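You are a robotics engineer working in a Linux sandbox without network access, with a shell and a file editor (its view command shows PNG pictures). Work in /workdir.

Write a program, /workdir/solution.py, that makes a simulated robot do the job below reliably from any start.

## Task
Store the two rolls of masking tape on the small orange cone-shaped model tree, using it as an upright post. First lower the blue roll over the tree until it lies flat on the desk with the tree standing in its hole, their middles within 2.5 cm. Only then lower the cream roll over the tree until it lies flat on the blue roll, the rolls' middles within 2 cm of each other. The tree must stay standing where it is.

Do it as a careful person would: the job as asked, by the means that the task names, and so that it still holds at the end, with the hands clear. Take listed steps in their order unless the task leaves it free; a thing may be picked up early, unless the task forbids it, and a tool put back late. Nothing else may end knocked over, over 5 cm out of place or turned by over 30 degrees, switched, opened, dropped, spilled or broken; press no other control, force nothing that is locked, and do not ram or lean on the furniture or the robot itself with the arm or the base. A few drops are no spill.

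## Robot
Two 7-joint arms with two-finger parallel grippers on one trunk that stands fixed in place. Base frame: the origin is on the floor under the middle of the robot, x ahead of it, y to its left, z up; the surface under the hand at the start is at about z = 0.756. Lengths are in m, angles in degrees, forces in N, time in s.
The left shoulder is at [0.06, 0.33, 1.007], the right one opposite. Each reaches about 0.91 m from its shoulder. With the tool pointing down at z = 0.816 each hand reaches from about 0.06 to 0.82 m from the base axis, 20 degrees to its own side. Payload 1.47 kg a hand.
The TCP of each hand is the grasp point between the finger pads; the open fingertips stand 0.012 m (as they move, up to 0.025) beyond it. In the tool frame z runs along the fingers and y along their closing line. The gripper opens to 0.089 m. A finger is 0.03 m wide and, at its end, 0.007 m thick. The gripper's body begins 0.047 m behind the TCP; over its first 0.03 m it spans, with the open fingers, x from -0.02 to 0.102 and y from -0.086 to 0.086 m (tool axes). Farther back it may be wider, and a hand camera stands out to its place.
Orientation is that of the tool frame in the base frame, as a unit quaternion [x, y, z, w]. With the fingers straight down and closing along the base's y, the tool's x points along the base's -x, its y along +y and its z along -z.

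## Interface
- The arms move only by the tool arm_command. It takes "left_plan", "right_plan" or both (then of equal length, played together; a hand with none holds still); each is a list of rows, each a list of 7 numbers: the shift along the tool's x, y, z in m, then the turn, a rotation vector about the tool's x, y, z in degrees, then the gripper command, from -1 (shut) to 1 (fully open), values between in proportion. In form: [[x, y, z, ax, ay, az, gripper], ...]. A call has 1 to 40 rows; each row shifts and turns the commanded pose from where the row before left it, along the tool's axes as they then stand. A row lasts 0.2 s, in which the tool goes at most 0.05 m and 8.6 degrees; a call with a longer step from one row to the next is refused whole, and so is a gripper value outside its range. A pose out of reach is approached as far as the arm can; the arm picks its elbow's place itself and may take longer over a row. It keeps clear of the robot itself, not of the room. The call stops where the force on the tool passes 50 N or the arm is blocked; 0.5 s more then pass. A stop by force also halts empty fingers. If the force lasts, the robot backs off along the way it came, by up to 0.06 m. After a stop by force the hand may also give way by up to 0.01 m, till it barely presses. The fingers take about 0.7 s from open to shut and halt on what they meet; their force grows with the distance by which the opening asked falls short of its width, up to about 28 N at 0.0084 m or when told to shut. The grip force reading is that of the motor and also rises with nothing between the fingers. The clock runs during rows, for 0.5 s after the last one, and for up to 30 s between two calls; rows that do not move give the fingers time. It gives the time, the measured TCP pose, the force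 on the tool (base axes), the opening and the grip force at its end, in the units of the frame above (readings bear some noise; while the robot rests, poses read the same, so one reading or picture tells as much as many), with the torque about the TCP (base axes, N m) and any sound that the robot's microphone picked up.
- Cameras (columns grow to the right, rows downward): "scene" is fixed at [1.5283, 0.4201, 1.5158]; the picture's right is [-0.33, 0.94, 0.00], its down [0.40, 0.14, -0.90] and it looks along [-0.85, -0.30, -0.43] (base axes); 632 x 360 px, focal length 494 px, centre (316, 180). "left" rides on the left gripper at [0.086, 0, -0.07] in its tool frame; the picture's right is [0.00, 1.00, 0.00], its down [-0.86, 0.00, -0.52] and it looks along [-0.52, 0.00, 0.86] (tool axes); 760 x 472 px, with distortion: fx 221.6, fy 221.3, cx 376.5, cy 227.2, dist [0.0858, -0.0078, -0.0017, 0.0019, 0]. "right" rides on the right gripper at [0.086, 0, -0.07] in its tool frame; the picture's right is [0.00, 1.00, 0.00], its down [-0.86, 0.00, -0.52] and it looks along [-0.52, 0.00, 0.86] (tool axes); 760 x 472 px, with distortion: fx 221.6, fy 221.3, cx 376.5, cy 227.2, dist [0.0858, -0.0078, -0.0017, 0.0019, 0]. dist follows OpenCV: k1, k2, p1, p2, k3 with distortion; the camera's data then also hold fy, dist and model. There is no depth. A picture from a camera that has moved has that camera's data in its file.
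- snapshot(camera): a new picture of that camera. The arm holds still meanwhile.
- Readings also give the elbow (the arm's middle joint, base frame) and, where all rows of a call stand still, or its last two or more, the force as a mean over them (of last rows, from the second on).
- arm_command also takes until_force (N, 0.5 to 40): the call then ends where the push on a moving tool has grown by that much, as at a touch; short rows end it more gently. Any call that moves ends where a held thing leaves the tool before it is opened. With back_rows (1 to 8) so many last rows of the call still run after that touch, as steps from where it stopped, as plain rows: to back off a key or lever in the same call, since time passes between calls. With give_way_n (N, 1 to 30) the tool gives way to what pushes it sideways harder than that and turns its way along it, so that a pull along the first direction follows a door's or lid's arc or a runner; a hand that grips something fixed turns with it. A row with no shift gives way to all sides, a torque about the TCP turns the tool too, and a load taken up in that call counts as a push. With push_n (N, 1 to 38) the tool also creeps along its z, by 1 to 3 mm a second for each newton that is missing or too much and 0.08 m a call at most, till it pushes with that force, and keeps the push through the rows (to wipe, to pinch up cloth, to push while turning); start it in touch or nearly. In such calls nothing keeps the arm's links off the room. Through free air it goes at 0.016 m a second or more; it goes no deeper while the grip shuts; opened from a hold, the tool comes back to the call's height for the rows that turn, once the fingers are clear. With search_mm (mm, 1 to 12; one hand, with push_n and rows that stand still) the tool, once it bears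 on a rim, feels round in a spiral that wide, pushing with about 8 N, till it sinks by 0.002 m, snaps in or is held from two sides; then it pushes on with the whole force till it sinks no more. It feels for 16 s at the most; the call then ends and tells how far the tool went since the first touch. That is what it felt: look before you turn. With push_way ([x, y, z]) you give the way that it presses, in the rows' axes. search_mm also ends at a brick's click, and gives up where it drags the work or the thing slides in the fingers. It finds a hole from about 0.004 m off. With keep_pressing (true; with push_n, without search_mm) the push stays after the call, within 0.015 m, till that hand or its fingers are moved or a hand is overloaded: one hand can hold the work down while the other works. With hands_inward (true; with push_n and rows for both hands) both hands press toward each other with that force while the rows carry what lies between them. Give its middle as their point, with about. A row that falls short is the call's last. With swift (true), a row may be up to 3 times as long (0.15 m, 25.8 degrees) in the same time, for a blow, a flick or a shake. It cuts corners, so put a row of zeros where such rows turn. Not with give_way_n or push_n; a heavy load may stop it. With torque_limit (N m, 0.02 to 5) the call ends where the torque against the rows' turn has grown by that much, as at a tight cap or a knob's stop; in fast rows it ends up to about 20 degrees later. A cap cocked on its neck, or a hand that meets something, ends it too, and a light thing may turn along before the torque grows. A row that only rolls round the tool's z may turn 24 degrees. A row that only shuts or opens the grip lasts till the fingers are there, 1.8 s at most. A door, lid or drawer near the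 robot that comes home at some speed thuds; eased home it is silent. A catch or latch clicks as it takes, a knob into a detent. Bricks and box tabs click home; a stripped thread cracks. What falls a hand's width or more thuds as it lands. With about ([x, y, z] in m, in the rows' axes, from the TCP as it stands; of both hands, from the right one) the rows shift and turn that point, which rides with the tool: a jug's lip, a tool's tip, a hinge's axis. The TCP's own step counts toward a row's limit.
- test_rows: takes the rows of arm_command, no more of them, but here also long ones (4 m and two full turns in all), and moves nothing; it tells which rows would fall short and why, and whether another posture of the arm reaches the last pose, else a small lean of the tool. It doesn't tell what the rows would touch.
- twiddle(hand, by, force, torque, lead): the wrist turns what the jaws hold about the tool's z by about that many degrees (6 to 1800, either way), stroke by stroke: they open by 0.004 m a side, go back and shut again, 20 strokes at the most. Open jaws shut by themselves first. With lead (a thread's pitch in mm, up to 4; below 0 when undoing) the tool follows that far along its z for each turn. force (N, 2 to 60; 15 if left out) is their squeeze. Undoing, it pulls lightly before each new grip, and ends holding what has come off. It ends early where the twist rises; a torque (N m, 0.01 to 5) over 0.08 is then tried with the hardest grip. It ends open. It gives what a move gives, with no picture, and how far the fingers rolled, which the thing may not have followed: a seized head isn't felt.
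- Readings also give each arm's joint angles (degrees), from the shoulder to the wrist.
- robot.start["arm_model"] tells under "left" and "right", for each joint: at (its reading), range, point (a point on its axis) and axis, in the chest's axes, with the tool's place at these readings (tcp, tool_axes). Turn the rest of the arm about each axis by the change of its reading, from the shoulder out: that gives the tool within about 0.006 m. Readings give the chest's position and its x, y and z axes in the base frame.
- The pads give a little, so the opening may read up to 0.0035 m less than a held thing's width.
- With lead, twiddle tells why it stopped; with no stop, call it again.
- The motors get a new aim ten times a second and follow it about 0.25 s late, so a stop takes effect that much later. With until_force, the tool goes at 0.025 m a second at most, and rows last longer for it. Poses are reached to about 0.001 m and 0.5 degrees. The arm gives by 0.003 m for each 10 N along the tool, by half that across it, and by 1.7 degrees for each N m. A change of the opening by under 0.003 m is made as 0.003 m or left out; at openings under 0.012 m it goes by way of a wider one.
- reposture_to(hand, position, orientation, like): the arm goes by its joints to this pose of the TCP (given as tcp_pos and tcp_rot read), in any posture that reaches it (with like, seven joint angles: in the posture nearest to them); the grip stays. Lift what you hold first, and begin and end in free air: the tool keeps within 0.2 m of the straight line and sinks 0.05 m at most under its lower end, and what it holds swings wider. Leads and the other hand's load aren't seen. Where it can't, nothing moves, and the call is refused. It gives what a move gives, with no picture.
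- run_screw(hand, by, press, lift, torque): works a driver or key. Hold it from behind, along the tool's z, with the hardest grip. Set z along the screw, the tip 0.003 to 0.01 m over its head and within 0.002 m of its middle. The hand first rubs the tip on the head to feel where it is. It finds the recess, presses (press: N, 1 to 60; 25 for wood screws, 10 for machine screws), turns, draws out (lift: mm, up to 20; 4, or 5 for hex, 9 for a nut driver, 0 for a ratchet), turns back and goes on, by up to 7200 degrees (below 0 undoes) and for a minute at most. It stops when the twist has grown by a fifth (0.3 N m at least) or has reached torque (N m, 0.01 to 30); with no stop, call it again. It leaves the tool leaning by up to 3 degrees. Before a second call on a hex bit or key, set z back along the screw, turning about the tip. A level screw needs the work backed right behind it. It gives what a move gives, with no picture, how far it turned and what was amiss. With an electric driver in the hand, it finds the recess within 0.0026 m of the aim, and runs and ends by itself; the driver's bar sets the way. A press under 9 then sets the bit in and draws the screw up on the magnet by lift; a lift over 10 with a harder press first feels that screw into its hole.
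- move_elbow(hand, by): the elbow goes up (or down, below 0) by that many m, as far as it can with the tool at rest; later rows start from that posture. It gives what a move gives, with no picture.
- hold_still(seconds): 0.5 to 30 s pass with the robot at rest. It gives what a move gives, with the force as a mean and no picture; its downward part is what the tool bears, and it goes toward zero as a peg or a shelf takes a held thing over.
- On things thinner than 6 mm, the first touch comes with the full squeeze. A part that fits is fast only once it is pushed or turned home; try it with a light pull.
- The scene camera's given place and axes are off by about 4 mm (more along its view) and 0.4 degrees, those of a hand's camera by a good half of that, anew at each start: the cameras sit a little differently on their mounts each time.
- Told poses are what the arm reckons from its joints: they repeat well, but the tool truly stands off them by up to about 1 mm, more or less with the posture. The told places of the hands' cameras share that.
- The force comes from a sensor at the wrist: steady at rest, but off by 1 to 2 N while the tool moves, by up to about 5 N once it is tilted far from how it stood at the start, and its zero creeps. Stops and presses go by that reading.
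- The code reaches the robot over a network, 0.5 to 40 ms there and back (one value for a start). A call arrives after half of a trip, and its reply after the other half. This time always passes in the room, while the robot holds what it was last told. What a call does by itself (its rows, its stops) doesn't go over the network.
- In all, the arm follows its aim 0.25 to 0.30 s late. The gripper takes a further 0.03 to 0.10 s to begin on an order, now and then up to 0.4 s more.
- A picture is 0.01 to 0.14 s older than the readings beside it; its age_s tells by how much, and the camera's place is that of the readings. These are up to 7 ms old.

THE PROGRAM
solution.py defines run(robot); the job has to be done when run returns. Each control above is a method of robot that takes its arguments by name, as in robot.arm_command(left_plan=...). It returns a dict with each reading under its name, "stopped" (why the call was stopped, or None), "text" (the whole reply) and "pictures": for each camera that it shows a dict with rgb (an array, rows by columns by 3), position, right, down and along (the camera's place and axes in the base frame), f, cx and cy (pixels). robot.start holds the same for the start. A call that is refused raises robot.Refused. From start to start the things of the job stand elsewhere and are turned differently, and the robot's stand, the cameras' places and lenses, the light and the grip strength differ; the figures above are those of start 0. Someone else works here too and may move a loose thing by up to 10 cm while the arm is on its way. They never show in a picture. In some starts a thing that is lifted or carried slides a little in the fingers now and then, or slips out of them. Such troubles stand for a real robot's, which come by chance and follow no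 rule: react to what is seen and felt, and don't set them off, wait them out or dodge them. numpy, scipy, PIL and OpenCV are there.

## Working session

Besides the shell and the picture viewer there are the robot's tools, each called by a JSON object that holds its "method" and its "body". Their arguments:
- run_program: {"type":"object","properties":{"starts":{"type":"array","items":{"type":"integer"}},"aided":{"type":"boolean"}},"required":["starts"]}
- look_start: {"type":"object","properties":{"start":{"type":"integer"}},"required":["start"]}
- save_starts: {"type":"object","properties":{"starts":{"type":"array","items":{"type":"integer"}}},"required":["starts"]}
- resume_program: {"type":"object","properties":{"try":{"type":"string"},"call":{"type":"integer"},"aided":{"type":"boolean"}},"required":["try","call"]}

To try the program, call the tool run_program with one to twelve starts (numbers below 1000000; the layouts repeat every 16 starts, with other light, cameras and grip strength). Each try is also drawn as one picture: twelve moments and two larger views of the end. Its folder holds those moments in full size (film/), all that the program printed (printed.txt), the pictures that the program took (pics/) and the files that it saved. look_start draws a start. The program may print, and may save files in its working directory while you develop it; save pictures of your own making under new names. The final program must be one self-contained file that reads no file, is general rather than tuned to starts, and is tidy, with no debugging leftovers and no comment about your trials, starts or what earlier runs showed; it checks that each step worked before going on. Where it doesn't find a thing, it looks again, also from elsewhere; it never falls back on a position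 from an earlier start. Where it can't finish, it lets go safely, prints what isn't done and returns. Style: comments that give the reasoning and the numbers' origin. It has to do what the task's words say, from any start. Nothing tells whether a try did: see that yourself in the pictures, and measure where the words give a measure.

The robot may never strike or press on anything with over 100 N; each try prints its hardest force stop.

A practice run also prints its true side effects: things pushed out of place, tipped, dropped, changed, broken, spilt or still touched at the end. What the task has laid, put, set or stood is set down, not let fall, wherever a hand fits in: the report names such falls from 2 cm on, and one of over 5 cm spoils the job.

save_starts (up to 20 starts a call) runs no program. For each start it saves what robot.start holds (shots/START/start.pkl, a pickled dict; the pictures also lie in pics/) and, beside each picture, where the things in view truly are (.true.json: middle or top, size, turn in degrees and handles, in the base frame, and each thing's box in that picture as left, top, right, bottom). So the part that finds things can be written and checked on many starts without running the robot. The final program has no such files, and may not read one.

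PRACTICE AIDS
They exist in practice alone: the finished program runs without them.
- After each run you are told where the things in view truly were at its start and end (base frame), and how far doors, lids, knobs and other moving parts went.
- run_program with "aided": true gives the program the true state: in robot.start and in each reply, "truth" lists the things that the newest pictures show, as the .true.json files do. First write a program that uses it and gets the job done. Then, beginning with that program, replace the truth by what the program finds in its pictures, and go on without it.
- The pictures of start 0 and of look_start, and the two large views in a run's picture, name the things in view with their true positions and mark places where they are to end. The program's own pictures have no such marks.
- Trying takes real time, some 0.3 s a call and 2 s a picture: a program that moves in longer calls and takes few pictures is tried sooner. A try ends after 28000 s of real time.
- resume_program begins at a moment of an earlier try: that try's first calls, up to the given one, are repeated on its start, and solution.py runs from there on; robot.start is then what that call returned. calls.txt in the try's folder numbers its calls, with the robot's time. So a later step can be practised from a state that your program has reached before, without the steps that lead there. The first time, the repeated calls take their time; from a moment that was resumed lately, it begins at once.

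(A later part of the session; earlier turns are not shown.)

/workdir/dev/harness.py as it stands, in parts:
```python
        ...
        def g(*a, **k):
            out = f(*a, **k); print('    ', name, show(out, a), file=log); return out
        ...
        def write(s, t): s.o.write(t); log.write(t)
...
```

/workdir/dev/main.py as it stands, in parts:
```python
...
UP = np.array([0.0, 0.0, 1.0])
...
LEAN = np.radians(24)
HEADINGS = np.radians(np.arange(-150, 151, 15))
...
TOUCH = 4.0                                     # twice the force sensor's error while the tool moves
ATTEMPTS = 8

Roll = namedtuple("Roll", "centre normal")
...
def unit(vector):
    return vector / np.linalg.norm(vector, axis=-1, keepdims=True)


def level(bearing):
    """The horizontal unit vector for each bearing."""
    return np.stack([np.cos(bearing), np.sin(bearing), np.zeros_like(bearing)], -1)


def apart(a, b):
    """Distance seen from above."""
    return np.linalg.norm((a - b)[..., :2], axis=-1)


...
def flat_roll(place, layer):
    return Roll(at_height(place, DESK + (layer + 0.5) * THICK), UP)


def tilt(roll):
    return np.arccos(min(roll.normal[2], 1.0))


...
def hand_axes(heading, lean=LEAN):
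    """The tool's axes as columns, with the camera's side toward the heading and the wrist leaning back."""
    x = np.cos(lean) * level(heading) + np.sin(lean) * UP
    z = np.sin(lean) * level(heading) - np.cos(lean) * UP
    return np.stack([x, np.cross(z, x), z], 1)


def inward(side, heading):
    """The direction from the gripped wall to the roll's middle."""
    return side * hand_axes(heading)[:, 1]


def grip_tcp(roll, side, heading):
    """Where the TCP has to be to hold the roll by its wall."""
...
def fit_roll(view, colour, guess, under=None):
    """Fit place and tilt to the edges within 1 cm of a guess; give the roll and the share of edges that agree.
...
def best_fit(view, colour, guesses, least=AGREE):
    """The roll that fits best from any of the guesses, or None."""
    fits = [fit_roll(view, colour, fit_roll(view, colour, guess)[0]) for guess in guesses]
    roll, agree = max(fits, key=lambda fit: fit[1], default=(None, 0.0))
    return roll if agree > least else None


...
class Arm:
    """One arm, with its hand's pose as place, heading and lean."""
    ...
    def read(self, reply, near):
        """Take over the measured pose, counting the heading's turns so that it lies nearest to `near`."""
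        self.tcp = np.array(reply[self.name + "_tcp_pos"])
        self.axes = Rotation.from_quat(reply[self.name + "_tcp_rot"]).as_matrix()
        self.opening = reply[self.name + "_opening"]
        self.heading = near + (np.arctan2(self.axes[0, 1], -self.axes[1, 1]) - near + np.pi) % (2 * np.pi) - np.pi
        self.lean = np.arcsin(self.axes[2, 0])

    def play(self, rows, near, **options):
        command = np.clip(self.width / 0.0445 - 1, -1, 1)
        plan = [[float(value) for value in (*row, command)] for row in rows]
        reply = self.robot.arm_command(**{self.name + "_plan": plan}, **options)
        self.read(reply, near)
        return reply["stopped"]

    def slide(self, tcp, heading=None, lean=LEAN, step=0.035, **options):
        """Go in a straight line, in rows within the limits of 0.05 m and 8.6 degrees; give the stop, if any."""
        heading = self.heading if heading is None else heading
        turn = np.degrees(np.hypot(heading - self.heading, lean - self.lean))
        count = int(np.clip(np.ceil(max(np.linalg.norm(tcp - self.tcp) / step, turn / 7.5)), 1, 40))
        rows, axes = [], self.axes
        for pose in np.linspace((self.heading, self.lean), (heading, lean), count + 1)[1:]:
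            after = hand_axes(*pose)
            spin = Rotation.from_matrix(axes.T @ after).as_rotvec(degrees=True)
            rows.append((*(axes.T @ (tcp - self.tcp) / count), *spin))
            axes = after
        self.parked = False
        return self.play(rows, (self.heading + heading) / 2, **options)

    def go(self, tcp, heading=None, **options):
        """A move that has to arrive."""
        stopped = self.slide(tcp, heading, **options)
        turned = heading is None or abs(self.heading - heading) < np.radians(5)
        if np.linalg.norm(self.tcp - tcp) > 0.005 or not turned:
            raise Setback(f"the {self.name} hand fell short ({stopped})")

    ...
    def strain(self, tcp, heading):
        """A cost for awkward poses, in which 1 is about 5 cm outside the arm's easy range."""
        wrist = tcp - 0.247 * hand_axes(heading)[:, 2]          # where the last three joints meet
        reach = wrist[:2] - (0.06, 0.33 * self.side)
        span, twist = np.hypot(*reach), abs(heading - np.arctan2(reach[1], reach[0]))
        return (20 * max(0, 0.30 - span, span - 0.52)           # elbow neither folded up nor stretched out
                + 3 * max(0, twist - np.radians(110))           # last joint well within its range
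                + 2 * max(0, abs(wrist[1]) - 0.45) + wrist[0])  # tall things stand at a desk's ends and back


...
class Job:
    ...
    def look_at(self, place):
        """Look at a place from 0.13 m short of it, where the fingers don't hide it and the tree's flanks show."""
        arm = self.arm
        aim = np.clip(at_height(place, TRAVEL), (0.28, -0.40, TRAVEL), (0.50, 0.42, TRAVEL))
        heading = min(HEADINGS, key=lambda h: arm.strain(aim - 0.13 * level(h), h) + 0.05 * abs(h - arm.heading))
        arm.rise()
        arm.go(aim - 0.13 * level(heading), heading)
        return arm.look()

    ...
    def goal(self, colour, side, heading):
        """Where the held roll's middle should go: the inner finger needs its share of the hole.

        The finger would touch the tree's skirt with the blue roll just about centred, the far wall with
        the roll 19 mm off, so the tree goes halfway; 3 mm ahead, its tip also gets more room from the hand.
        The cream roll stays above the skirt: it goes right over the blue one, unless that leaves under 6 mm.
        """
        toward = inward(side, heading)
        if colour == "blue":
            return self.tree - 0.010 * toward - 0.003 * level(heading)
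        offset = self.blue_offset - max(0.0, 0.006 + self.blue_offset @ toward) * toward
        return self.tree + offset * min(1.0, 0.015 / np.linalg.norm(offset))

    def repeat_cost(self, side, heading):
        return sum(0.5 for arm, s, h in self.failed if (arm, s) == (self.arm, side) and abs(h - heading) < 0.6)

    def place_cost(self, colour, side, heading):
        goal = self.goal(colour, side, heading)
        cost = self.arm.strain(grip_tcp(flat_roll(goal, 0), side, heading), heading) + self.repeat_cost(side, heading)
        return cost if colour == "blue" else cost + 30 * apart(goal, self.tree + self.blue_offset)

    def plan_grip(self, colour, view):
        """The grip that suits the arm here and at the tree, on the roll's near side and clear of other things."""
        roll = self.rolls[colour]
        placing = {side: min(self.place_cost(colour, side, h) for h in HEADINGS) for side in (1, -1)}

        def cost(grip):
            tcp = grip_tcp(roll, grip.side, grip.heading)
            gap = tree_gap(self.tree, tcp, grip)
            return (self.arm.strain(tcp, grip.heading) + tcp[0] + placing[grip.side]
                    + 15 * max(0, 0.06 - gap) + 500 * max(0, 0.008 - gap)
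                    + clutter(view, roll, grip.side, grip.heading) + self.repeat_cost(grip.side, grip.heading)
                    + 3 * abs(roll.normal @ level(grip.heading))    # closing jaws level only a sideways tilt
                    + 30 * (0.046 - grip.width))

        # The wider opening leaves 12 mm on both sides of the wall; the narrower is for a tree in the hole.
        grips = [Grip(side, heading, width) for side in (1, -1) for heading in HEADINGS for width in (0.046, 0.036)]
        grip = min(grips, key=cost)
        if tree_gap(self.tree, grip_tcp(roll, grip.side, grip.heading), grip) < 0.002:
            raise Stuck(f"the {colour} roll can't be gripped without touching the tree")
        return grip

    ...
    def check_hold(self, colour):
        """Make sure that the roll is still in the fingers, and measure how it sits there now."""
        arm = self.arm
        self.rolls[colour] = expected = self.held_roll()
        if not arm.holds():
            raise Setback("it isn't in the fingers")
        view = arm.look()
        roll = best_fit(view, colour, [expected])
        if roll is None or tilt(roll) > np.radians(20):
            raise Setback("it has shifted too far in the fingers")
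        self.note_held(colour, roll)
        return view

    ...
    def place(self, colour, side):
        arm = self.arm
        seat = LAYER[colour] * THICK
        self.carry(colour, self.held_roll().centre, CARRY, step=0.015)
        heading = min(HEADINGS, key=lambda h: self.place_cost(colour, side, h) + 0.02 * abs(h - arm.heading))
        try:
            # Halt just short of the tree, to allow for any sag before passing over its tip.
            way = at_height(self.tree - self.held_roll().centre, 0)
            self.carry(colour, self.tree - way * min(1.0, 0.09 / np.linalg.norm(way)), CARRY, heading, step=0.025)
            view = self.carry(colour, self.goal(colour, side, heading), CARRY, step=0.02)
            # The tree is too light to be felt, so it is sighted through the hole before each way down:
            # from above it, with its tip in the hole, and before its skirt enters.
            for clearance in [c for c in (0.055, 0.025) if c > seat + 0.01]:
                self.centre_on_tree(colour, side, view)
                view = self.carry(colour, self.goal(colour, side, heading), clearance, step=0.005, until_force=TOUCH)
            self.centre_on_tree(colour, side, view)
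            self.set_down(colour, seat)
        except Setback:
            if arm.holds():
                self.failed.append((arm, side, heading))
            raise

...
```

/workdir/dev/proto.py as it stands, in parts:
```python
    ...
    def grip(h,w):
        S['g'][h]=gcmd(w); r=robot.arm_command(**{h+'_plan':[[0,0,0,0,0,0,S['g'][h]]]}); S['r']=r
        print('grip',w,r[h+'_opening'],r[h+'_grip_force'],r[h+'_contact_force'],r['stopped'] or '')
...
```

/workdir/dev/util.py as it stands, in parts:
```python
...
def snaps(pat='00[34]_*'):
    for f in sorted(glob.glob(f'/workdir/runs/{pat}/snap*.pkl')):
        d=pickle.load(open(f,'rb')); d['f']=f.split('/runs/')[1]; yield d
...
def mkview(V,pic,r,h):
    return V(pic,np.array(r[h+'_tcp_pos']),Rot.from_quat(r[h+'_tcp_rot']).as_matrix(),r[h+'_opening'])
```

View /tmp/a.png

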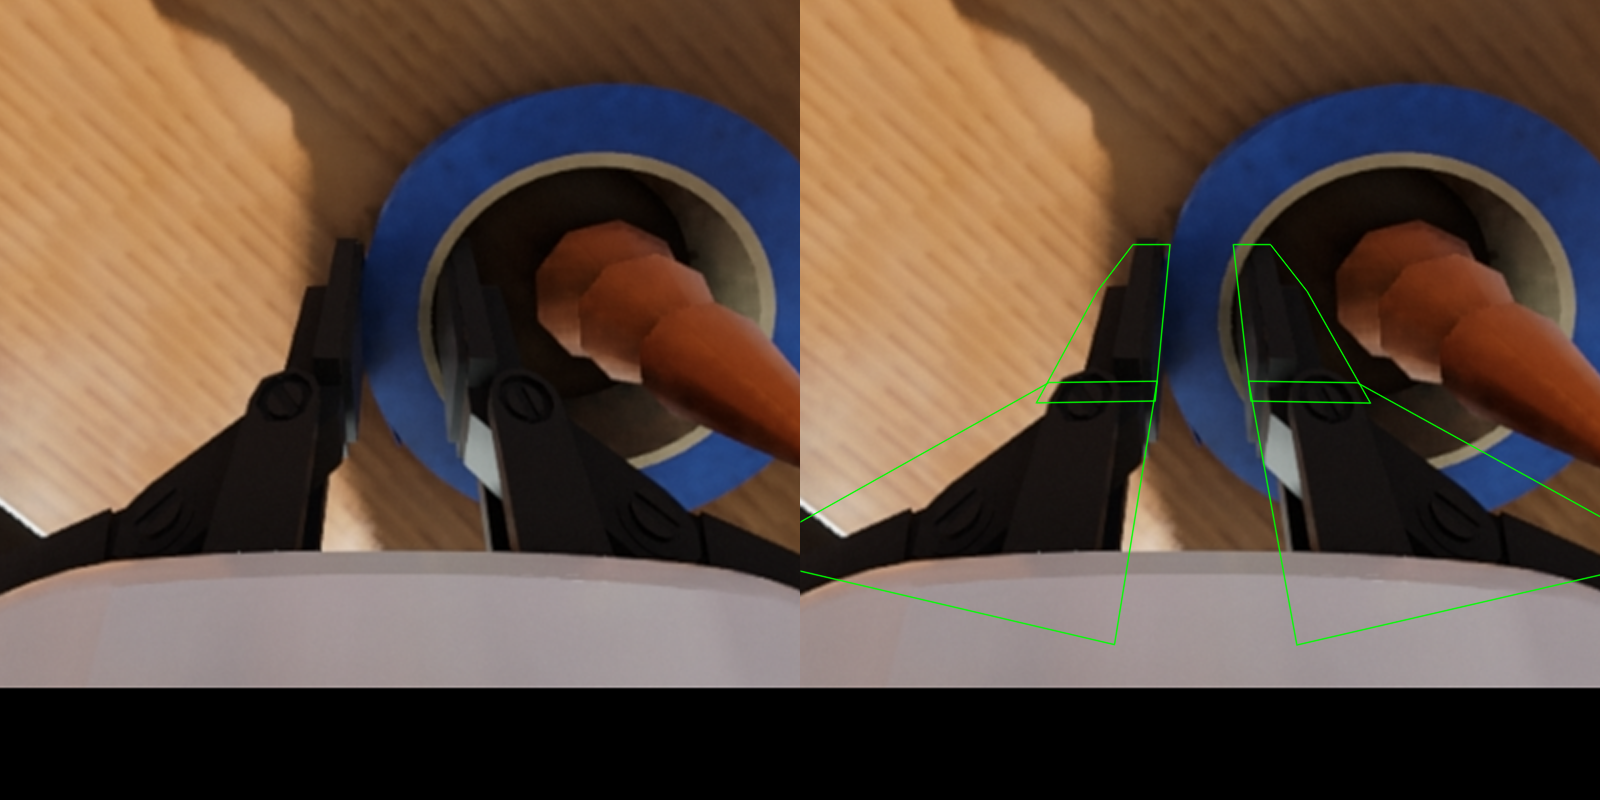

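```bash
cd /workdir/dev && python3 - <<'E'
s=open('main.py').read()
def rep(a,b):
    global s
    assert s.count(a)==1,(s.count(a),a); s=s.replace(a,b)
a=s.index('    def slide(self'); b=s.index('    def go(self')
s=s[:a]+'''    def reach(self, tcp, heading):
        """From the shoulder to the wrist, seen from above; the wrist's joints meet 0.247 m behind the TCP."""
        return (tcp - 0.247 * np.sin(LEAN) * level(heading) - (0.06, 0.33 * self.side, 0)) * (1, 1, 0)

    def route(self, tcp, heading, count):
        """Points of the straight way to a pose, bent outward where turning would fold the elbow to its stop."""
        points = np.linspace(self.tcp, tcp, count + 1)
        reach = self.reach(points, np.linspace(self.heading, heading, count + 1))
        span = np.linalg.norm(reach, axis=1, keepdims=True)
        return points + np.maximum(0, min(span[0], span[-1], 0.25) - span) * unit(reach)

    def slide(self, tcp, heading=None, lean=LEAN, step=0.035, **options):
        """Go to a pose in rows within the limits of 0.05 m and 8.6 degrees; give the stop, if any."""
        heading = self.heading if heading is None else heading
        length = 40 * np.linalg.norm(np.diff(self.route(tcp, heading, 40), axis=0), axis=1).max()
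        turn = np.degrees(np.hypot(heading - self.heading, lean - self.lean))
        count = int(np.clip(np.ceil(max(length / step, turn / 7.5)), 1, 40))
        shifts = np.diff(self.route(tcp, heading, count), axis=0)
        rows, axes = [], self.axes
        for shift, pose in zip(shifts, np.linspace((self.heading, self.lean), (heading, lean), count + 1)[1:]):
            after = hand_axes(*pose)
            rows.append((*(shift @ axes), *Rotation.from_matrix(axes.T @ after).as_rotvec(degrees=True)))
            axes = after
        self.parked = False
        return self.play(rows, (self.heading + heading) / 2, **options)

'''+s[b:]
rep('''        wrist = tcp - 0.247 * hand_axes(heading)[:, 2]          # where the last three joints meet
        reach = wrist[:2] - (0.06, 0.33 * self.side)
        span, twist = np.hypot(*reach), abs(heading - np.arctan2(reach[1], reach[0]))
        return (20 * max(0, 0.30 - span, span - 0.52)           # elbow neither folded up nor stretched out
                + 3 * max(0, twist - np.radians(110))           # last joint well within its range
                + 2 * max(0, abs(wrist[1]) - 0.45) + wrist[0])  # tall things stand at a desk's ends and back
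''','''        x, y, _ = self.reach(tcp, heading)
        span, twist = np.hypot(x, y), abs(heading - np.arctan2(y, x))
        return (20 * max(0, 0.30 - span, span - 0.52)           # elbow neither folded up nor stretched out
                + 3 * max(0, twist - np.radians(110))           # last joint well within its range
                + 2 * max(0, y * self.side - 0.12) + x)         # tall things stand at a desk's ends and back
''')
rep('''        The finger would touch the tree's skirt with the blue roll just about centred, the far wall with
        the roll 19 mm off, so the tree goes halfway; 3 mm ahead, its tip also gets more room from the hand.
        The cream roll stays above the skirt: it goes right over the blue one, unless that leaves under 6 mm.
        """
        toward = inward(side, heading)
        if colour == "blue":
            return self.tree - 0.010 * toward - 0.003 * level(heading)
        offset = self.blue_offset - max(0.0, 0.006 + self.blue_offset @ toward) * toward
''','''        The tree would touch the hand with the blue roll just about centred, and the far wall with the roll
        19 mm off, so it goes halfway: 7 mm away from the finger and 6 mm ahead of the finger's link.
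        The cream roll stays above the skirt: it goes right over the blue one, as long as that keeps the tree
        2 mm beyond the middle of its hole.
        """
        toward = inward(side, heading)
        if colour == "blue":
            return self.tree - 0.007 * toward - 0.006 * level(heading)
        offset = self.blue_offset - max(0.0, 0.002 + self.blue_offset @ toward) * toward
''')
rep('''    def place_cost(self, colour, side, heading):
        goal = self.goal(colour, side, heading)
        cost = self.arm.strain(grip_tcp(flat_roll(goal, 0), side, heading), heading) + self.repeat_cost(side, heading)
        return cost if colour == "blue" else cost + 30 * apart(goal, self.tree + self.blue_offset)
''','''    def place_costs(self, colour, side):
        """What it costs to lower the roll at each heading."""
        def cost(heading):
            goal = self.goal(colour, side, heading)
            miss = 0.0 if colour == "blue" else apart(goal, self.tree + self.blue_offset)
            tcp = grip_tcp(flat_roll(goal, 0), side, heading)
            return self.arm.strain(tcp, heading) + self.repeat_cost(side, heading) + 30 * miss

        return np.array([cost(heading) for heading in HEADINGS])
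''')
rep('''        placing = {side: min(self.place_cost(colour, side, h) for h in HEADINGS) for side in (1, -1)}
''','''        placing = {side: self.place_costs(colour, side) for side in (1, -1)}
''')
rep('''            return (self.arm.strain(tcp, grip.heading) + tcp[0] + placing[grip.side]
''','''            return (self.arm.strain(tcp, grip.heading) + tcp[0] + TURN * abs(grip.heading - self.arm.heading) / 2
                    + np.min(placing[grip.side] + TURN * np.abs(HEADINGS - grip.heading))
''')
rep('''        heading = min(HEADINGS, key=lambda h: self.place_cost(colour, side, h) + 0.02 * abs(h - arm.heading))
''','''        heading = HEADINGS[np.argmin(self.place_costs(colour, side) + TURN * np.abs(HEADINGS - arm.heading))]
''')
rep('''arm.strain(aim - 0.13 * level(h), h) + 0.05 * abs(h - arm.heading))''','''arm.strain(aim - 0.13 * level(h), h) + TURN * abs(h - arm.heading) / 2)''')
rep('''ATTEMPTS = 8
''','''TURN = 0.1                                      # cost of turning a roll by a radian; see Arm.strain for the scale
ATTEMPTS = 12
''')
rep('''        roll = best_fit(view, colour, [expected])
        if roll is None or tilt(roll) > np.radians(20):
''','''        # A roll that slides droops about the grip; each guess catches what is within 6 degrees (1 cm at its rim).
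        lever = expected.centre - arm.tcp
        droops = Rotation.from_rotvec(np.radians([[0], [9], [18]]) * unit(np.cross(UP, lever)))
        guesses = [Roll(arm.tcp + droop.apply(lever), droop.apply(expected.normal)) for droop in droops]
        roll = best_fit(view, colour, guesses)
        if roll is None or tilt(roll) > np.radians(20):
''')
open('main.py','w').write(s)
E
cat > t12.py <<'E'
from util import *
from main import *
for run_ in ('009_start21','009_start18'):
  prev=None
  for d in snaps(run_):
    if d['tag']!='check_hold': continue
    c='cream' if d['stored'] else 'blue'
    v=mkview(View,d['pic'],d['r'],d['cam']); e=Roll(*d['rolls'][c]); tcp=np.array(d['r'][d['cam']+'_tcp_pos'])
    lever=e.centre-tcp
    droops = Rotation.from_rotvec(np.radians([[0], [9], [18]]) * unit(np.cross(UP, lever)))
    gs=[Roll(tcp + dr.apply(lever), dr.apply(e.normal)) for dr in droops]
    fits=[fit_roll(v,c,fit_roll(v,c,g)[0]) for g in gs]
    T=min(d['K']['rolls'],key=lambda t:apart(np.array(t[0]),e.centre))
    if T[1]>3 or fits[0][1]<0.85: print(d['f'],T,[(round(1000*(g.centre[2]-e.centre[2])),(f.centre*1000).round().tolist(),round(np.degrees(tilt(f))),round(q,2)) for g,(f,q) in zip(gs,fits)])
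E
python3 t12.py | sed 's/np.float64//g'
```

```text
009_start21/snap06_check_hold.pkl ([0.564, 0.007, 0.856], 15) [(0, [566.0, 8.0, 881.0], 6, (0.5)), (-7, [565.0, 8.0, 856.0], 15, (1.0)), (-13, [565.0, 8.0, 856.0], 15, (1.0))]
009_start21/snap13_check_hold.pkl ([0.565, 0.009, 0.864], 4) [(0, [567.0, 11.0, 864.0], 5, (1.0)), (-7, [567.0, 11.0, 864.0], 5, (1.0)), (-13, [567.0, 11.0, 864.0], 5, (1.0))]
009_start21/snap14_check_hold.pkl ([0.465, 0.067, 0.872], 4) [(0, [466.0, 69.0, 872.0], 5, (0.96)), (-7, [466.0, 69.0, 872.0], 5, (0.96)), (-13, [464.0, 68.0, 844.0], 15, (0.39))]
009_start21/snap15_check_hold.pkl ([0.38, 0.121, 0.874], 4) [(0, [381.0, 123.0, 874.0], 5, (0.95)), (-7, [381.0, 123.0, 874.0], 5, (0.95)), (-13, [380.0, 122.0, 846.0], 14, (0.45))]
009_start21/snap16_check_hold.pkl ([0.38, 0.118, 0.828], 4) [(0, [381.0, 120.0, 828.0], 4, (0.96)), (-7, [381.0, 120.0, 829.0], 4, (0.96)), (-13, [379.0, 119.0, 803.0], 15, (0.43))]
009_start21/snap17_check_hold.pkl ([0.379, 0.12, 0.797], 4) [(0, [380.0, 122.0, 797.0], 5, (0.96)), (-7, [380.0, 122.0, 797.0], 5, (0.96)), (-13, [379.0, 121.0, 769.0], 16, (0.52))]
009_start21/snap27_check_hold.pkl ([0.366, -0.331, 0.864], 5) [(0, [366.0, -332.0, 862.0], 5, (0.99)), (-7, [366.0, -332.0, 862.0], 5, (0.99)), (-13, [366.0, -332.0, 854.0], 18, (0.51))]
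009_start21/snap28_check_hold.pkl ([0.382, 0.023, 0.875], 4) [(0, [383.0, 23.0, 874.0], 5, (0.96)), (-7, [381.0, 25.0, 861.0], 8, (0.64)), (-13, [382.0, 25.0, 845.0], 22, (0.47))]
009_start21/snap29_check_hold.pkl ([0.379, 0.118, 0.874], 4) [(0, [380.0, 118.0, 872.0], 5, (0.99)), (-7, [378.0, 118.0, 857.0], 9, (0.59)), (-13, [377.0, 119.0, 862.0], 22, (0.5))]
009_start21/snap30_check_hold.pkl ([0.379, 0.119, 0.829], 9) [(0, [380.0, 119.0, 827.0], 10, (0.94)), (-7, [379.0, 120.0, 816.0], 17, (0.67)), (-13, [379.0, 119.0, 816.0], 17, (0.65))]
009_start18/snap25_check_hold.pkl ([0.344, 0.283, 0.859], 6) [(0, [342.0, 286.0, 859.0], 5, (0.94)), (-7, [342.0, 286.0, 859.0], 5, (0.94)), (-14, [342.0, 286.0, 859.0], 5, (0.94))]
009_start18/snap26_check_hold.pkl ([0.331, 0.261, 0.873], 7) [(0, [330.0, 264.0, 873.0], 5, (0.98)), (-7, [330.0, 264.0, 873.0], 6, (0.97)), (-14, [328.0, 264.0, 848.0], 16, (0.4))]
009_start18/snap27_check_hold.pkl ([0.289, 0.175, 0.874], 6) [(0, [288.0, 178.0, 874.0], 6, (0.99)), (-7, [288.0, 182.0, 866.0], 12, (0.54)), (-14, [288.0, 182.0, 866.0], 12, (0.55))]
009_start18/snap28_check_hold.pkl ([0.288, 0.174, 0.829], 7) [(0, [287.0, 178.0, 830.0], 6, (0.97)), (-7, [287.0, 178.0, 830.0], 6, (0.97)), (-14, [286.0, 178.0, 815.0], 17, (0.38))]
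009_start18/snap29_check_hold.pkl ([0.289, 0.174, 0.798], 7) [(0, [288.0, 178.0, 799.0], 5, (0.95)), (-7, [288.0, 178.0, 799.0], 5, (0.95)), (-14, [288.0, 179.0, 775.0], 17, (0.42))]
```

```bash
cd /workdir/dev && sed -i 's/if roll is None or tilt(roll) > np.radians(20):/if roll is None or tilt(roll) > np.radians(16):     # its far edge would land 3 cm before the near one/' main.py && awk 'length>120{print FILENAME": "FNR": "length}' main.py; cat main.py harness.py > ../solution.py; cat > summ.py <<'E'
import sys,glob,re
import numpy as np
for d in sorted(glob.glob('/workdir/runs/'+sys.argv[1]+'_*'),key=lambda p:int(p.split('start')[1])):
    try: L=open(d+'/log.txt').read().replace('np.float64','').splitlines()
    except FileNotFoundError: print(d,'no log'); continue
    q=np.array([eval(re.search(r' q (\[.*?\])',l).group(1)) for l in L if l.startswith('t=')])
    grips=[' '.join(l.split()[1:5]) for l in L if 'GRIP' in l]
    places=[l.split('] ')[1].split()[0] for l in L if 'release<set_down' in l]
    msgs=[l for l in L if not l.startswith(('t=','  ','The ','Both'))]
    t=[l for l in L if l.startswith('t=')][-1].split()[0]
    print(d.split('/')[-1],t,grips,'place',places,'q2min',q[:,1].min(),'q4max',q[:,3].max(),'q7',abs(q[:,6]).max(),msgs)
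E
```

```text
(no output)
```

{"method": "run_program", "body": {"starts": [25,27,31,16,23,17,19,20], "aided": true}}

```text
start 25: the program ran to its end; ended at 125 s after 78 calls; force stops 0; side effects: none; picture: runs/010_start25/film.png
truly, at the start (base frame, m): masking tape middle [0.41, 0.358, 0.768], turned -40.0 degrees; desk window side top [0.33, -0.01, 0.756], turned 90.0 degrees; masking tape middle [0.257, -0.345, 0.768], turned -110.0 degrees; model tree middle [0.373, -0.178, 0.796], turned 90.0 degrees; desk lamp middle [0.555, -0.45, 1.041], turned 90.0 degrees; desk lamp switch middle [0.592, -0.42, 0.783], turned to -0.0 degrees (shut 0.0, open 40.0); mug middle [0.72, -0.25, 0.803], turned -70.0 degrees; calculator equals key middle [0.652, 0.084, 0.771], slid to -0.0 (shut 0.0, open 0.002); calculator plus key middle [0.652, 0.062, 0.771], slid to -0.0 (shut 0.0, open 0.002); calculator point key middle [0.652, 0.106, 0.771], slid to -0.0 (shut 0.0, open 0.002); calculator zero key middle [0.652, 0.128, 0.771], slid to -0.0 (shut 0.0, open 0.002)
truly, at the end (base frame, m): masking tape middle [0.363, -0.183, 0.768], turned -178.0 degrees; desk window side top [0.33, -0.01, 0.756], turned 90.0 degrees; masking tape middle [0.361, -0.176, 0.793], turned -30.0 degrees; model tree middle [0.373, -0.178, 0.796], turned 90.0 degrees; desk lamp middle [0.555, -0.45, 1.041], turned 90.0 degrees; desk lamp switch middle [0.592, -0.42, 0.783], turned to -0.0 degrees (shut 0.0, open 40.0); model lorry middle [0.552, 0.31, 0.776], turned 90.0 degrees; computer middle [0.613, -0.8, 0.983], turned 121.0 degrees; mug middle [0.72, -0.25, 0.803], turned -70.0 degrees
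truly, parts that move: desk lamp switch turns from 0 (shut) to 40 (open) degrees: -0 at the start, -0 to -0 on the way, -0 at the end; calculator equals key slides from 0 (shut) to 2 (open) mm: -0 at the start, -0 to -0 on the way, -0 at the end; calculator plus key slides from 0 (shut) to 2 (open) mm: -0 at the start, -0 to -0 on the way, -0 at the end; calculator point key slides from 0 (shut) to 2 (open) mm: -0 at the start, -0 to -0 on the way, -0 at the end; calculator zero key slides from 0 (shut) to 2 (open) mm: -0 at the start, -0 to -0 on the way, -0 at the end; calculator three key slides from 0 (shut) to 2 (open) mm: -0 at the start, -0 to -0 on the way, -0 at the end; calculator minus key slides from 0 (shut) to 2 (open) mm: -0 at the start, -0 to -0 on the way, -0 at the end; calculator two key slides from 0 (shut) to 2 (open) mm: -0 at the start, -0 to -0 on the way, -0 at the end
blue roll: it has moved
The blue roll lies flat round the tree, its middle 12 mm from the tree's.
The cream roll lies flat round the tree, its middle 6 mm from the blue roll's.
Both rolls are stored on the tree.

start 27: the program ran to its end; ended at 104 s after 67 calls; force stops 0; side effects: none; picture: runs/010_start27/film.png
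truly, at the start (base frame, m): masking tape middle [0.366, -0.037, 0.768], turned 177.0 degrees; desk window side top [0.38, -0.06, 0.756], turned 90.0 degrees; masking tape middle [0.487, -0.192, 0.768], turned 33.0 degrees; model tree middle [0.315, -0.336, 0.796], turned 90.0 degrees; desk lamp middle [0.605, -0.5, 1.041], turned 90.0 degrees; desk lamp arm middle [0.596, -0.184, 1.292], turned to 0.1 degrees (shut -15.0, open 35.0); desk lamp switch middle [0.642, -0.47, 0.783], turned to -0.0 degrees (shut 0.0, open 40.0); calculator plus key middle [0.702, 0.012, 0.771], slid to -0.0 (shut 0.0, open 0.002); calculator equals key middle [0.702, 0.034, 0.771], slid to -0.0 (shut 0.0, open 0.002); calculator point key middle [0.702, 0.056, 0.771], slid to -0.0 (shut 0.0, open 0.002); calculator zero key middle [0.702, 0.078, 0.771], slid to -0.0 (shut 0.0, open 0.002); calculator minus key middle [0.724, 0.012, 0.771], slid to -0.0 (shut 0.0, open 0.002); calculator three key middle [0.724, 0.034, 0.771], slid to -0.0 (shut 0.0, open 0.002); model lorry middle [0.65, 0.175, 0.776], turned 90.0 degrees; calculator two key middle [0.724, 0.056, 0.771], slid to -0.0 (shut 0.0, open 0.002); calculator one key middle [0.724, 0.078, 0.771], slid to -0.0 (shut 0.0, open 0.002)
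truly, at the end (base frame, m): masking tape middle [0.321, -0.329, 0.768], turned 120.0 degrees; desk window side top [0.38, -0.06, 0.756], turned 90.0 degrees; masking tape middle [0.321, -0.328, 0.793], turned -40.0 degrees; model tree middle [0.315, -0.336, 0.796], turned 90.0 degrees; desk lamp middle [0.605, -0.5, 1.041], turned 90.0 degrees; desk lamp switch middle [0.642, -0.47, 0.783], turned to -0.0 degrees (shut 0.0, open 40.0); model lorry middle [0.65, 0.175, 0.776], turned 90.0 degrees
truly, parts that move: desk lamp arm turns from -15 (shut) to 35 (open) degrees: 0.1 at the start, 0.1 to 0.1 on the way, 0.1 at the end; desk lamp switch turns from 0 (shut) to 40 (open) degrees: -0 at the start, -0 to -0 on the way, -0 at the end; calculator plus key slides from 0 (shut) to 2 (open) mm: -0 at the start, -0 to -0 on the way, -0 at the end; calculator equals key slides from 0 (shut) to 2 (open) mm: -0 at the start, -0 to -0 on the way, -0 at the end; calculator point key slides from 0 (shut) to 2 (open) mm: -0 at the start, -0 to -0 on the way, -0 at the end; calculator zero key slides from 0 (shut) to 2 (open) mm: -0 at the start, -0 to -0 on the way, -0 at the end; calculator minus key slides from 0 (shut) to 2 (open) mm: -0 at the start, -0 to -0 on the way, -0 at the end; calculator three key slides from 0 (shut) to 2 (open) mm: -0 at the start, -0 to -0 on the way, -0 at the end
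The blue roll lies flat round the tree, its middle 11 mm from the tree's.
The cream roll lies flat round the tree, its middle 1 mm from the blue roll's.
Both rolls are stored on the tree.

start 31: the program ran to its end; ended at 215 s after 148 calls; force stops 0; side effects: none; picture: runs/010_start31/film.png
truly, at the start (base frame, m): masking tape middle [0.505, 0.474, 0.768], turned -85.0 degrees; desk window side top [0.38, -0.01, 0.756], turned 90.0 degrees; masking tape middle [0.482, -0.018, 0.768], turned -102.0 degrees; model tree middle [0.319, 0.265, 0.796], turned 90.0 degrees; desk lamp arm middle [0.596, -0.134, 1.292], turned to 0.1 degrees (shut -15.0, open 35.0); model lorry middle [0.65, 0.477, 0.776], turned 90.0 degrees
truly, at the end (base frame, m): masking tape middle [0.322, 0.254, 0.768], turned -42.0 degrees; desk window side top [0.38, -0.01, 0.756], turned 90.0 degrees; masking tape middle [0.321, 0.252, 0.793], turned 167.0 degrees; model tree middle [0.319, 0.265, 0.796], turned 90.0 degrees; computer power button middle [0.592, -0.574, 0.891], slid to -0.0 (shut 0.0, open 0.002); desk lamp middle [0.605, -0.45, 1.041], turned 90.0 degrees; desk lamp switch middle [0.642, -0.42, 0.783], turned to -0.0 degrees (shut 0.0, open 40.0); model lorry middle [0.65, 0.477, 0.776], turned 90.0 degrees
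truly, parts that move: desk lamp arm turns from -15 (shut) to 35 (open) degrees: 0.1 at the start, 0.1 to 0.1 on the way, 0.1 at the end; calculator plus key slides from 0 (shut) to 2 (open) mm: -0 at the start, -0 to -0 on the way, -0 at the end; calculator equals key slides from 0 (shut) to 2 (open) mm: -0 at the start, -0 to -0 on the way, -0 at the end; calculator point key slides from 0 (shut) to 2 (open) mm: -0 at the start, -0 to -0 on the way, -0 at the end; calculator zero key slides from 0 (shut) to 2 (open) mm: -0 at the start, -0 to -0 on the way, -0 at the end; calculator minus key slides from 0 (shut) to 2 (open) mm: -0 at the start, -0 to -0 on the way, -0 at the end; calculator three key slides from 0 (shut) to 2 (open) mm: -0 at the start, -0 to -0 on the way, -0 at the end; calculator two key slides from 0 (shut) to 2 (open) mm: -0 at the start, -0 to -0 on the way, -0 at the end
The blue roll lies flat round the tree, its middle 12 mm from the tree's.
cream roll: it isn't in the fingers
cream roll: it isn't in the fingers
cream roll: it has shifted too far in the fingers
cream roll: it isn't in the fingers
The cream roll lies flat round the tree, its middle 1 mm from the blue roll's.
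Both rolls are stored on the tree.

start 16: the program ran to its end; ended at 132 s after 87 calls; force stops 0; side effects: none; picture: runs/010_start16/film.png
truly, at the start (base frame, m): masking tape middle [0.368, 0.372, 0.768], turned -1.0 degrees; desk window side top [0.38, -0.01, 0.756], turned 90.0 degrees; masking tape middle [0.402, -0.36, 0.768], turned -82.0 degrees; model tree middle [0.379, -0.089, 0.796], turned 90.0 degrees; desk lamp arm middle [0.596, -0.134, 1.292], turned to 0.1 degrees (shut -15.0, open 35.0); model lorry middle [0.65, 0.275, 0.776], turned 90.0 degrees; calculator zero key middle [0.702, 0.128, 0.771], slid to -0.0 (shut 0.0, open 0.002); calculator point key middle [0.702, 0.106, 0.771], slid to -0.0 (shut 0.0, open 0.002); calculator equals key middle [0.702, 0.084, 0.771], slid to -0.0 (shut 0.0, open 0.002); calculator plus key middle [0.702, 0.062, 0.771], slid to -0.0 (shut 0.0, open 0.002); calculator one key middle [0.724, 0.128, 0.771], slid to -0.0 (shut 0.0, open 0.002); calculator two key middle [0.724, 0.106, 0.771], slid to -0.0 (shut 0.0, open 0.002); calculator three key middle [0.724, 0.084, 0.771], slid to -0.0 (shut 0.0, open 0.002); calculator minus key middle [0.724, 0.062, 0.771], slid to -0.0 (shut 0.0, open 0.002); calculator four key middle [0.746, 0.128, 0.771], slid to -0.0 (shut 0.0, open 0.002); calculator five key middle [0.746, 0.106, 0.771], slid to -0.0 (shut 0.0, open 0.002)
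truly, at the end (base frame, m): masking tape middle [0.371, -0.096, 0.768], turned -63.0 degrees; desk window side top [0.38, -0.01, 0.756], turned 90.0 degrees; masking tape middle [0.372, -0.1, 0.793], turned -2.0 degrees; model tree middle [0.379, -0.089, 0.796], turned 90.0 degrees; desk lamp middle [0.605, -0.45, 1.041], turned 90.0 degrees; desk lamp switch middle [0.642, -0.42, 0.783], turned to -0.0 degrees (shut 0.0, open 40.0); model lorry middle [0.65, 0.275, 0.776], turned 90.0 degrees
truly, parts that move: desk lamp arm turns from -15 (shut) to 35 (open) degrees: 0.1 at the start, 0.1 to 0.1 on the way, 0.1 at the end; calculator zero key slides from 0 (shut) to 2 (open) mm: -0 at the start, -0 to -0 on the way, -0 at the end; calculator point key slides from 0 (shut) to 2 (open) mm: -0 at the start, -0 to -0 on the way, -0 at the end; calculator equals key slides from 0 (shut) to 2 (open) mm: -0 at the start, -0 to -0 on the way, -0 at the end; calculator plus key slides from 0 (shut) to 2 (open) mm: -0 at the start, -0 to -0 on the way, -0 at the end; calculator one key slides from 0 (shut) to 2 (open) mm: -0 at the start, -0 to -0 on the way, -0 at the end; calculator two key slides from 0 (shut) to 2 (open) mm: -0 at the start, -0 to -0 on the way, -0 at the end; calculator three key slides from 0 (shut) to 2 (open) mm: -0 at the start, -0 to -0 on the way, -0 at the end
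The blue roll lies flat round the tree, its middle 10 mm from the tree's.
cream roll: it isn't in the fingers
The cream roll lies flat round the tree, its middle 4 mm from the blue roll's.
Both rolls are stored on the tree.

start 23: the program ran to its end; ended at 119 s after 86 calls; force stops 0; side effects: none; picture: runs/010_start23/film.png
truly, at the start (base frame, m): masking tape middle [0.474, 0.339, 0.768], turned 61.0 degrees; desk window side top [0.38, -0.01, 0.756], turned 90.0 degrees; masking tape middle [0.489, -0.033, 0.768], turned 123.0 degrees; model tree middle [0.412, 0.199, 0.796], turned 90.0 degrees; desk lamp arm middle [0.596, -0.134, 1.292], turned to 0.1 degrees (shut -15.0, open 35.0); model lorry middle [0.65, 0.484, 0.776], turned 90.0 degrees; calculator plus key middle [0.702, 0.062, 0.771], slid to -0.0 (shut 0.0, open 0.002); calculator equals key middle [0.702, 0.084, 0.771], slid to -0.0 (shut 0.0, open 0.002); calculator point key middle [0.702, 0.106, 0.771], slid to -0.0 (shut 0.0, open 0.002); calculator minus key middle [0.724, 0.062, 0.771], slid to -0.0 (shut 0.0, open 0.002); calculator three key middle [0.724, 0.084, 0.771], slid to -0.0 (shut 0.0, open 0.002); calculator zero key middle [0.702, 0.128, 0.771], slid to -0.0 (shut 0.0, open 0.002); calculator two key middle [0.724, 0.106, 0.771], slid to -0.0 (shut 0.0, open 0.002); calculator times key middle [0.746, 0.062, 0.771], slid to -0.0 (shut 0.0, open 0.002); calculator six key middle [0.746, 0.084, 0.771], slid to -0.0 (shut 0.0, open 0.002); calculator one key middle [0.724, 0.128, 0.771], slid to -0.0 (shut 0.0, open 0.002)
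truly, at the end (base frame, m): masking tape middle [0.402, 0.196, 0.768], turned 65.0 degrees; desk window side top [0.38, -0.01, 0.756], turned 90.0 degrees; masking tape middle [0.403, 0.196, 0.793], turned 150.0 degrees; model tree middle [0.412, 0.199, 0.796], turned 90.0 degrees; computer power button middle [0.592, -0.574, 0.891], slid to -0.0 (shut 0.0, open 0.002); desk lamp middle [0.605, -0.45, 1.041], turned 90.0 degrees; desk lamp switch middle [0.642, -0.42, 0.783], turned to -0.0 degrees (shut 0.0, open 40.0); model lorry middle [0.65, 0.484, 0.776], turned 90.0 degrees
truly, parts that move: desk lamp arm turns from -15 (shut) to 35 (open) degrees: 0.1 at the start, 0.1 to 0.1 on the way, 0.1 at the end; calculator plus key slides from 0 (shut) to 2 (open) mm: -0 at the start, -0 to -0 on the way, -0 at the end; calculator equals key slides from 0 (shut) to 2 (open) mm: -0 at the start, -0 to -0 on the way, -0 at the end; calculator point key slides from 0 (shut) to 2 (open) mm: -0 at the start, -0 to -0 on the way, -0 at the end; calculator minus key slides from 0 (shut) to 2 (open) mm: -0 at the start, -0 to -0 on the way, -0 at the end; calculator three key slides from 0 (shut) to 2 (open) mm: -0 at the start, -0 to -0 on the way, -0 at the end; calculator zero key slides from 0 (shut) to 2 (open) mm: -0 at the start, -0 to -0 on the way, -0 at the end; calculator two key slides from 0 (shut) to 2 (open) mm: -0 at the start, -0 to -0 on the way, -0 at the end
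The blue roll lies flat round the tree, its middle 11 mm from the tree's.
cream roll: it isn't in the fingers
The cream roll lies flat round the tree, its middle 0 mm from the blue roll's.
Both rolls are stored on the tree.

start 17: the program ran to its end; ended at 105 s after 79 calls; force stops 0; side effects: none; picture: runs/010_start17/film.png
truly, at the start (base frame, m): masking tape middle [0.316, 0.182, 0.768], turned -46.0 degrees; desk window side top [0.38, -0.01, 0.756], turned 90.0 degrees; masking tape middle [0.413, -0.142, 0.768], turned 138.0 degrees; model tree middle [0.459, 0.107, 0.796], turned 90.0 degrees; desk lamp arm middle [0.596, -0.134, 1.292], turned to 0.1 degrees (shut -15.0, open 35.0); mug middle [0.77, -0.25, 0.803], turned -70.0 degrees; desk lamp middle [0.605, -0.45, 1.041], turned 90.0 degrees; desk lamp switch middle [0.642, -0.42, 0.783], turned to -0.0 degrees (shut 0.0, open 40.0); calculator plus key middle [0.702, 0.062, 0.771], slid to -0.0 (shut 0.0, open 0.002); index card middle [0.765, -0.06, 0.757], turned 94.0 degrees; calculator equals key middle [0.702, 0.084, 0.771], slid to -0.0 (shut 0.0, open 0.002); calculator minus key middle [0.724, 0.062, 0.771], slid to -0.0 (shut 0.0, open 0.002); calculator zero key middle [0.702, 0.128, 0.771], slid to -0.0 (shut 0.0, open 0.002)
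truly, at the end (base frame, m): masking tape middle [0.456, 0.098, 0.768], turned -50.0 degrees; desk window side top [0.38, -0.01, 0.756], turned 90.0 degrees; masking tape middle [0.455, 0.098, 0.793], turned 138.0 degrees; model tree middle [0.459, 0.107, 0.796], turned 90.0 degrees; desk lamp middle [0.605, -0.45, 1.041], turned 90.0 degrees; desk lamp switch middle [0.642, -0.42, 0.783], turned to -0.0 degrees (shut 0.0, open 40.0); model lorry middle [0.65, 0.479, 0.776], turned 90.0 degrees
truly, parts that move: desk lamp arm turns from -15 (shut) to 35 (open) degrees: 0.1 at the start, 0.1 to 0.1 on the way, 0.1 at the end; desk lamp switch turns from 0 (shut) to 40 (open) degrees: -0 at the start, -0 to -0 on the way, -0 at the end; calculator plus key slides from 0 (shut) to 2 (open) mm: -0 at the start, -0 to -0 on the way, -0 at the end; calculator equals key slides from 0 (shut) to 2 (open) mm: -0 at the start, -0 to -0 on the way, -0 at the end; calculator minus key slides from 0 (shut) to 2 (open) mm: -0 at the start, -0 to -0 on the way, -0 at the end; calculator zero key slides from 0 (shut) to 2 (open) mm: -0 at the start, -0 to -0 on the way, -0 at the end; calculator point key slides from 0 (shut) to 2 (open) mm: -0 at the start, -0 to -0 on the way, -0 at the end; calculator one key slides from 0 (shut) to 2 (open) mm: -0 at the start, -0 to -0 on the way, -0 at the end
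The blue roll lies flat round the tree, its middle 10 mm from the tree's.
cream roll: it has moved
The cream roll lies flat round the tree, its middle 0 mm from the blue roll's.
Both rolls are stored on the tree.

start 19: the program ran to its end; ended at 111 s after 71 calls; force stops 0; side effects: none; picture: runs/010_start19/film.png
truly, at the start (base frame, m): masking tape middle [0.463, 0.249, 0.768], turned -99.0 degrees; desk window side top [0.43, -0.01, 0.756], turned 90.0 degrees; masking tape middle [0.557, -0.212, 0.768], turned -152.0 degrees; model tree middle [0.41, 0.06, 0.796], turned 90.0 degrees; desk lamp arm middle [0.646, -0.134, 1.292], turned to 0.1 degrees (shut -15.0, open 35.0)
truly, at the end (base frame, m): masking tape middle [0.401, 0.058, 0.768], turned -98.0 degrees; desk window side top [0.43, -0.01, 0.756], turned 90.0 degrees; masking tape middle [0.399, 0.061, 0.793], turned -154.0 degrees; model tree middle [0.41, 0.06, 0.796], turned 90.0 degrees; desk lamp middle [0.655, -0.45, 1.041], turned 90.0 degrees; desk lamp switch middle [0.692, -0.42, 0.783], turned to -0.0 degrees (shut 0.0, open 40.0); model lorry middle [0.7, 0.441, 0.776], turned 90.0 degrees
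truly, parts that move: desk lamp arm turns from -15 (shut) to 35 (open) degrees: 0.1 at the start, 0.1 to 0.1 on the way, 0.1 at the end; calculator zero key slides from 0 (shut) to 2 (open) mm: -0 at the start, -0 to -0 on the way, -0 at the end; calculator point key slides from 0 (shut) to 2 (open) mm: -0 at the start, -0 to -0 on the way, -0 at the end; calculator equals key slides from 0 (shut) to 2 (open) mm: -0 at the start, -0 to -0 on the way, -0 at the end; calculator plus key slides from 0 (shut) to 2 (open) mm: -0 at the start, -0 to -0 on the way, -0 at the end; desk lamp switch turns from 0 (shut) to 40 (open) degrees: -0 at the start, -0 to -0 on the way, -0 at the end; calculator one key slides from 0 (shut) to 2 (open) mm: -0 at the start, -0 to -0 on the way, -0 at the end; calculator two key slides from 0 (shut) to 2 (open) mm: -0 at the start, -0 to -0 on the way, -0 at the end
The blue roll lies flat round the tree, its middle 11 mm from the tree's.
The cream roll lies flat round the tree, its middle 3 mm from the blue roll's.
Both rolls are stored on the tree.

start 20: the program ran to its end; ended at 111 s after 77 calls; force stops 0; side effects: none; picture: runs/010_start20/film.png
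truly, at the start (base frame, m): masking tape middle [0.429, 0.373, 0.768], turned -84.0 degrees; desk window side top [0.38, -0.06, 0.756], turned 90.0 degrees; masking tape middle [0.419, -0.124, 0.768], turned 13.0 degrees; model tree middle [0.464, 0.015, 0.796], turned 90.0 degrees; calculator plus key middle [0.702, 0.012, 0.771], slid to -0.0 (shut 0.0, open 0.002); calculator equals key middle [0.702, 0.034, 0.771], slid to -0.0 (shut 0.0, open 0.002); calculator minus key middle [0.724, 0.012, 0.771], slid to -0.0 (shut 0.0, open 0.002); calculator point key middle [0.702, 0.056, 0.771], slid to -0.0 (shut 0.0, open 0.002); calculator three key middle [0.724, 0.034, 0.771], slid to -0.0 (shut 0.0, open 0.002); calculator zero key middle [0.702, 0.078, 0.771], slid to -0.0 (shut 0.0, open 0.002); calculator times key middle [0.746, 0.012, 0.771], slid to -0.0 (shut 0.0, open 0.002); calculator two key middle [0.724, 0.056, 0.771], slid to -0.0 (shut 0.0, open 0.002); index card middle [0.765, -0.11, 0.757], turned 94.0 degrees; calculator six key middle [0.746, 0.034, 0.771], slid to -0.0 (shut 0.0, open 0.002); calculator one key middle [0.724, 0.078, 0.771], slid to -0.0 (shut 0.0, open 0.002); mug middle [0.77, -0.3, 0.803], turned -70.0 degrees
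truly, at the end (base frame, m): masking tape middle [0.456, 0.015, 0.768], turned -111.0 degrees; desk window side top [0.38, -0.06, 0.756], turned 90.0 degrees; masking tape middle [0.456, 0.015, 0.793], turned 13.0 degrees; model tree middle [0.464, 0.015, 0.796], turned 90.0 degrees; desk lamp middle [0.605, -0.5, 1.041], turned 90.0 degrees; desk lamp switch middle [0.642, -0.47, 0.783], turned to -0.0 degrees (shut 0.0, open 40.0)
truly, parts that move: calculator plus key slides from 0 (shut) to 2 (open) mm: -0 at the start, -0 to -0 on the way, -0 at the end; calculator equals key slides from 0 (shut) to 2 (open) mm: -0 at the start, -0 to -0 on the way, -0 at the end; calculator minus key slides from 0 (shut) to 2 (open) mm: -0 at the start, -0 to -0 on the way, -0 at the end; calculator point key slides from 0 (shut) to 2 (open) mm: -0 at the start, -0 to -0 on the way, -0 at the end; calculator three key slides from 0 (shut) to 2 (open) mm: -0 at the start, -0 to -0 on the way, -0 at the end; calculator zero key slides from 0 (shut) to 2 (open) mm: -0 at the start, -0 to -0 on the way, -0 at the end; calculator times key slides from 0 (shut) to 2 (open) mm: -0 at the start, -0 to -0 on the way, -0 at the end; calculator two key slides from 0 (shut) to 2 (open) mm: -0 at the start, -0 to -0 on the way, -0 at the end
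The blue roll lies flat round the tree, its middle 9 mm from the tree's.
cream roll: it has moved
The cream roll lies flat round the tree, its middle 1 mm from the blue roll's.
Both rolls are stored on the tree.
```

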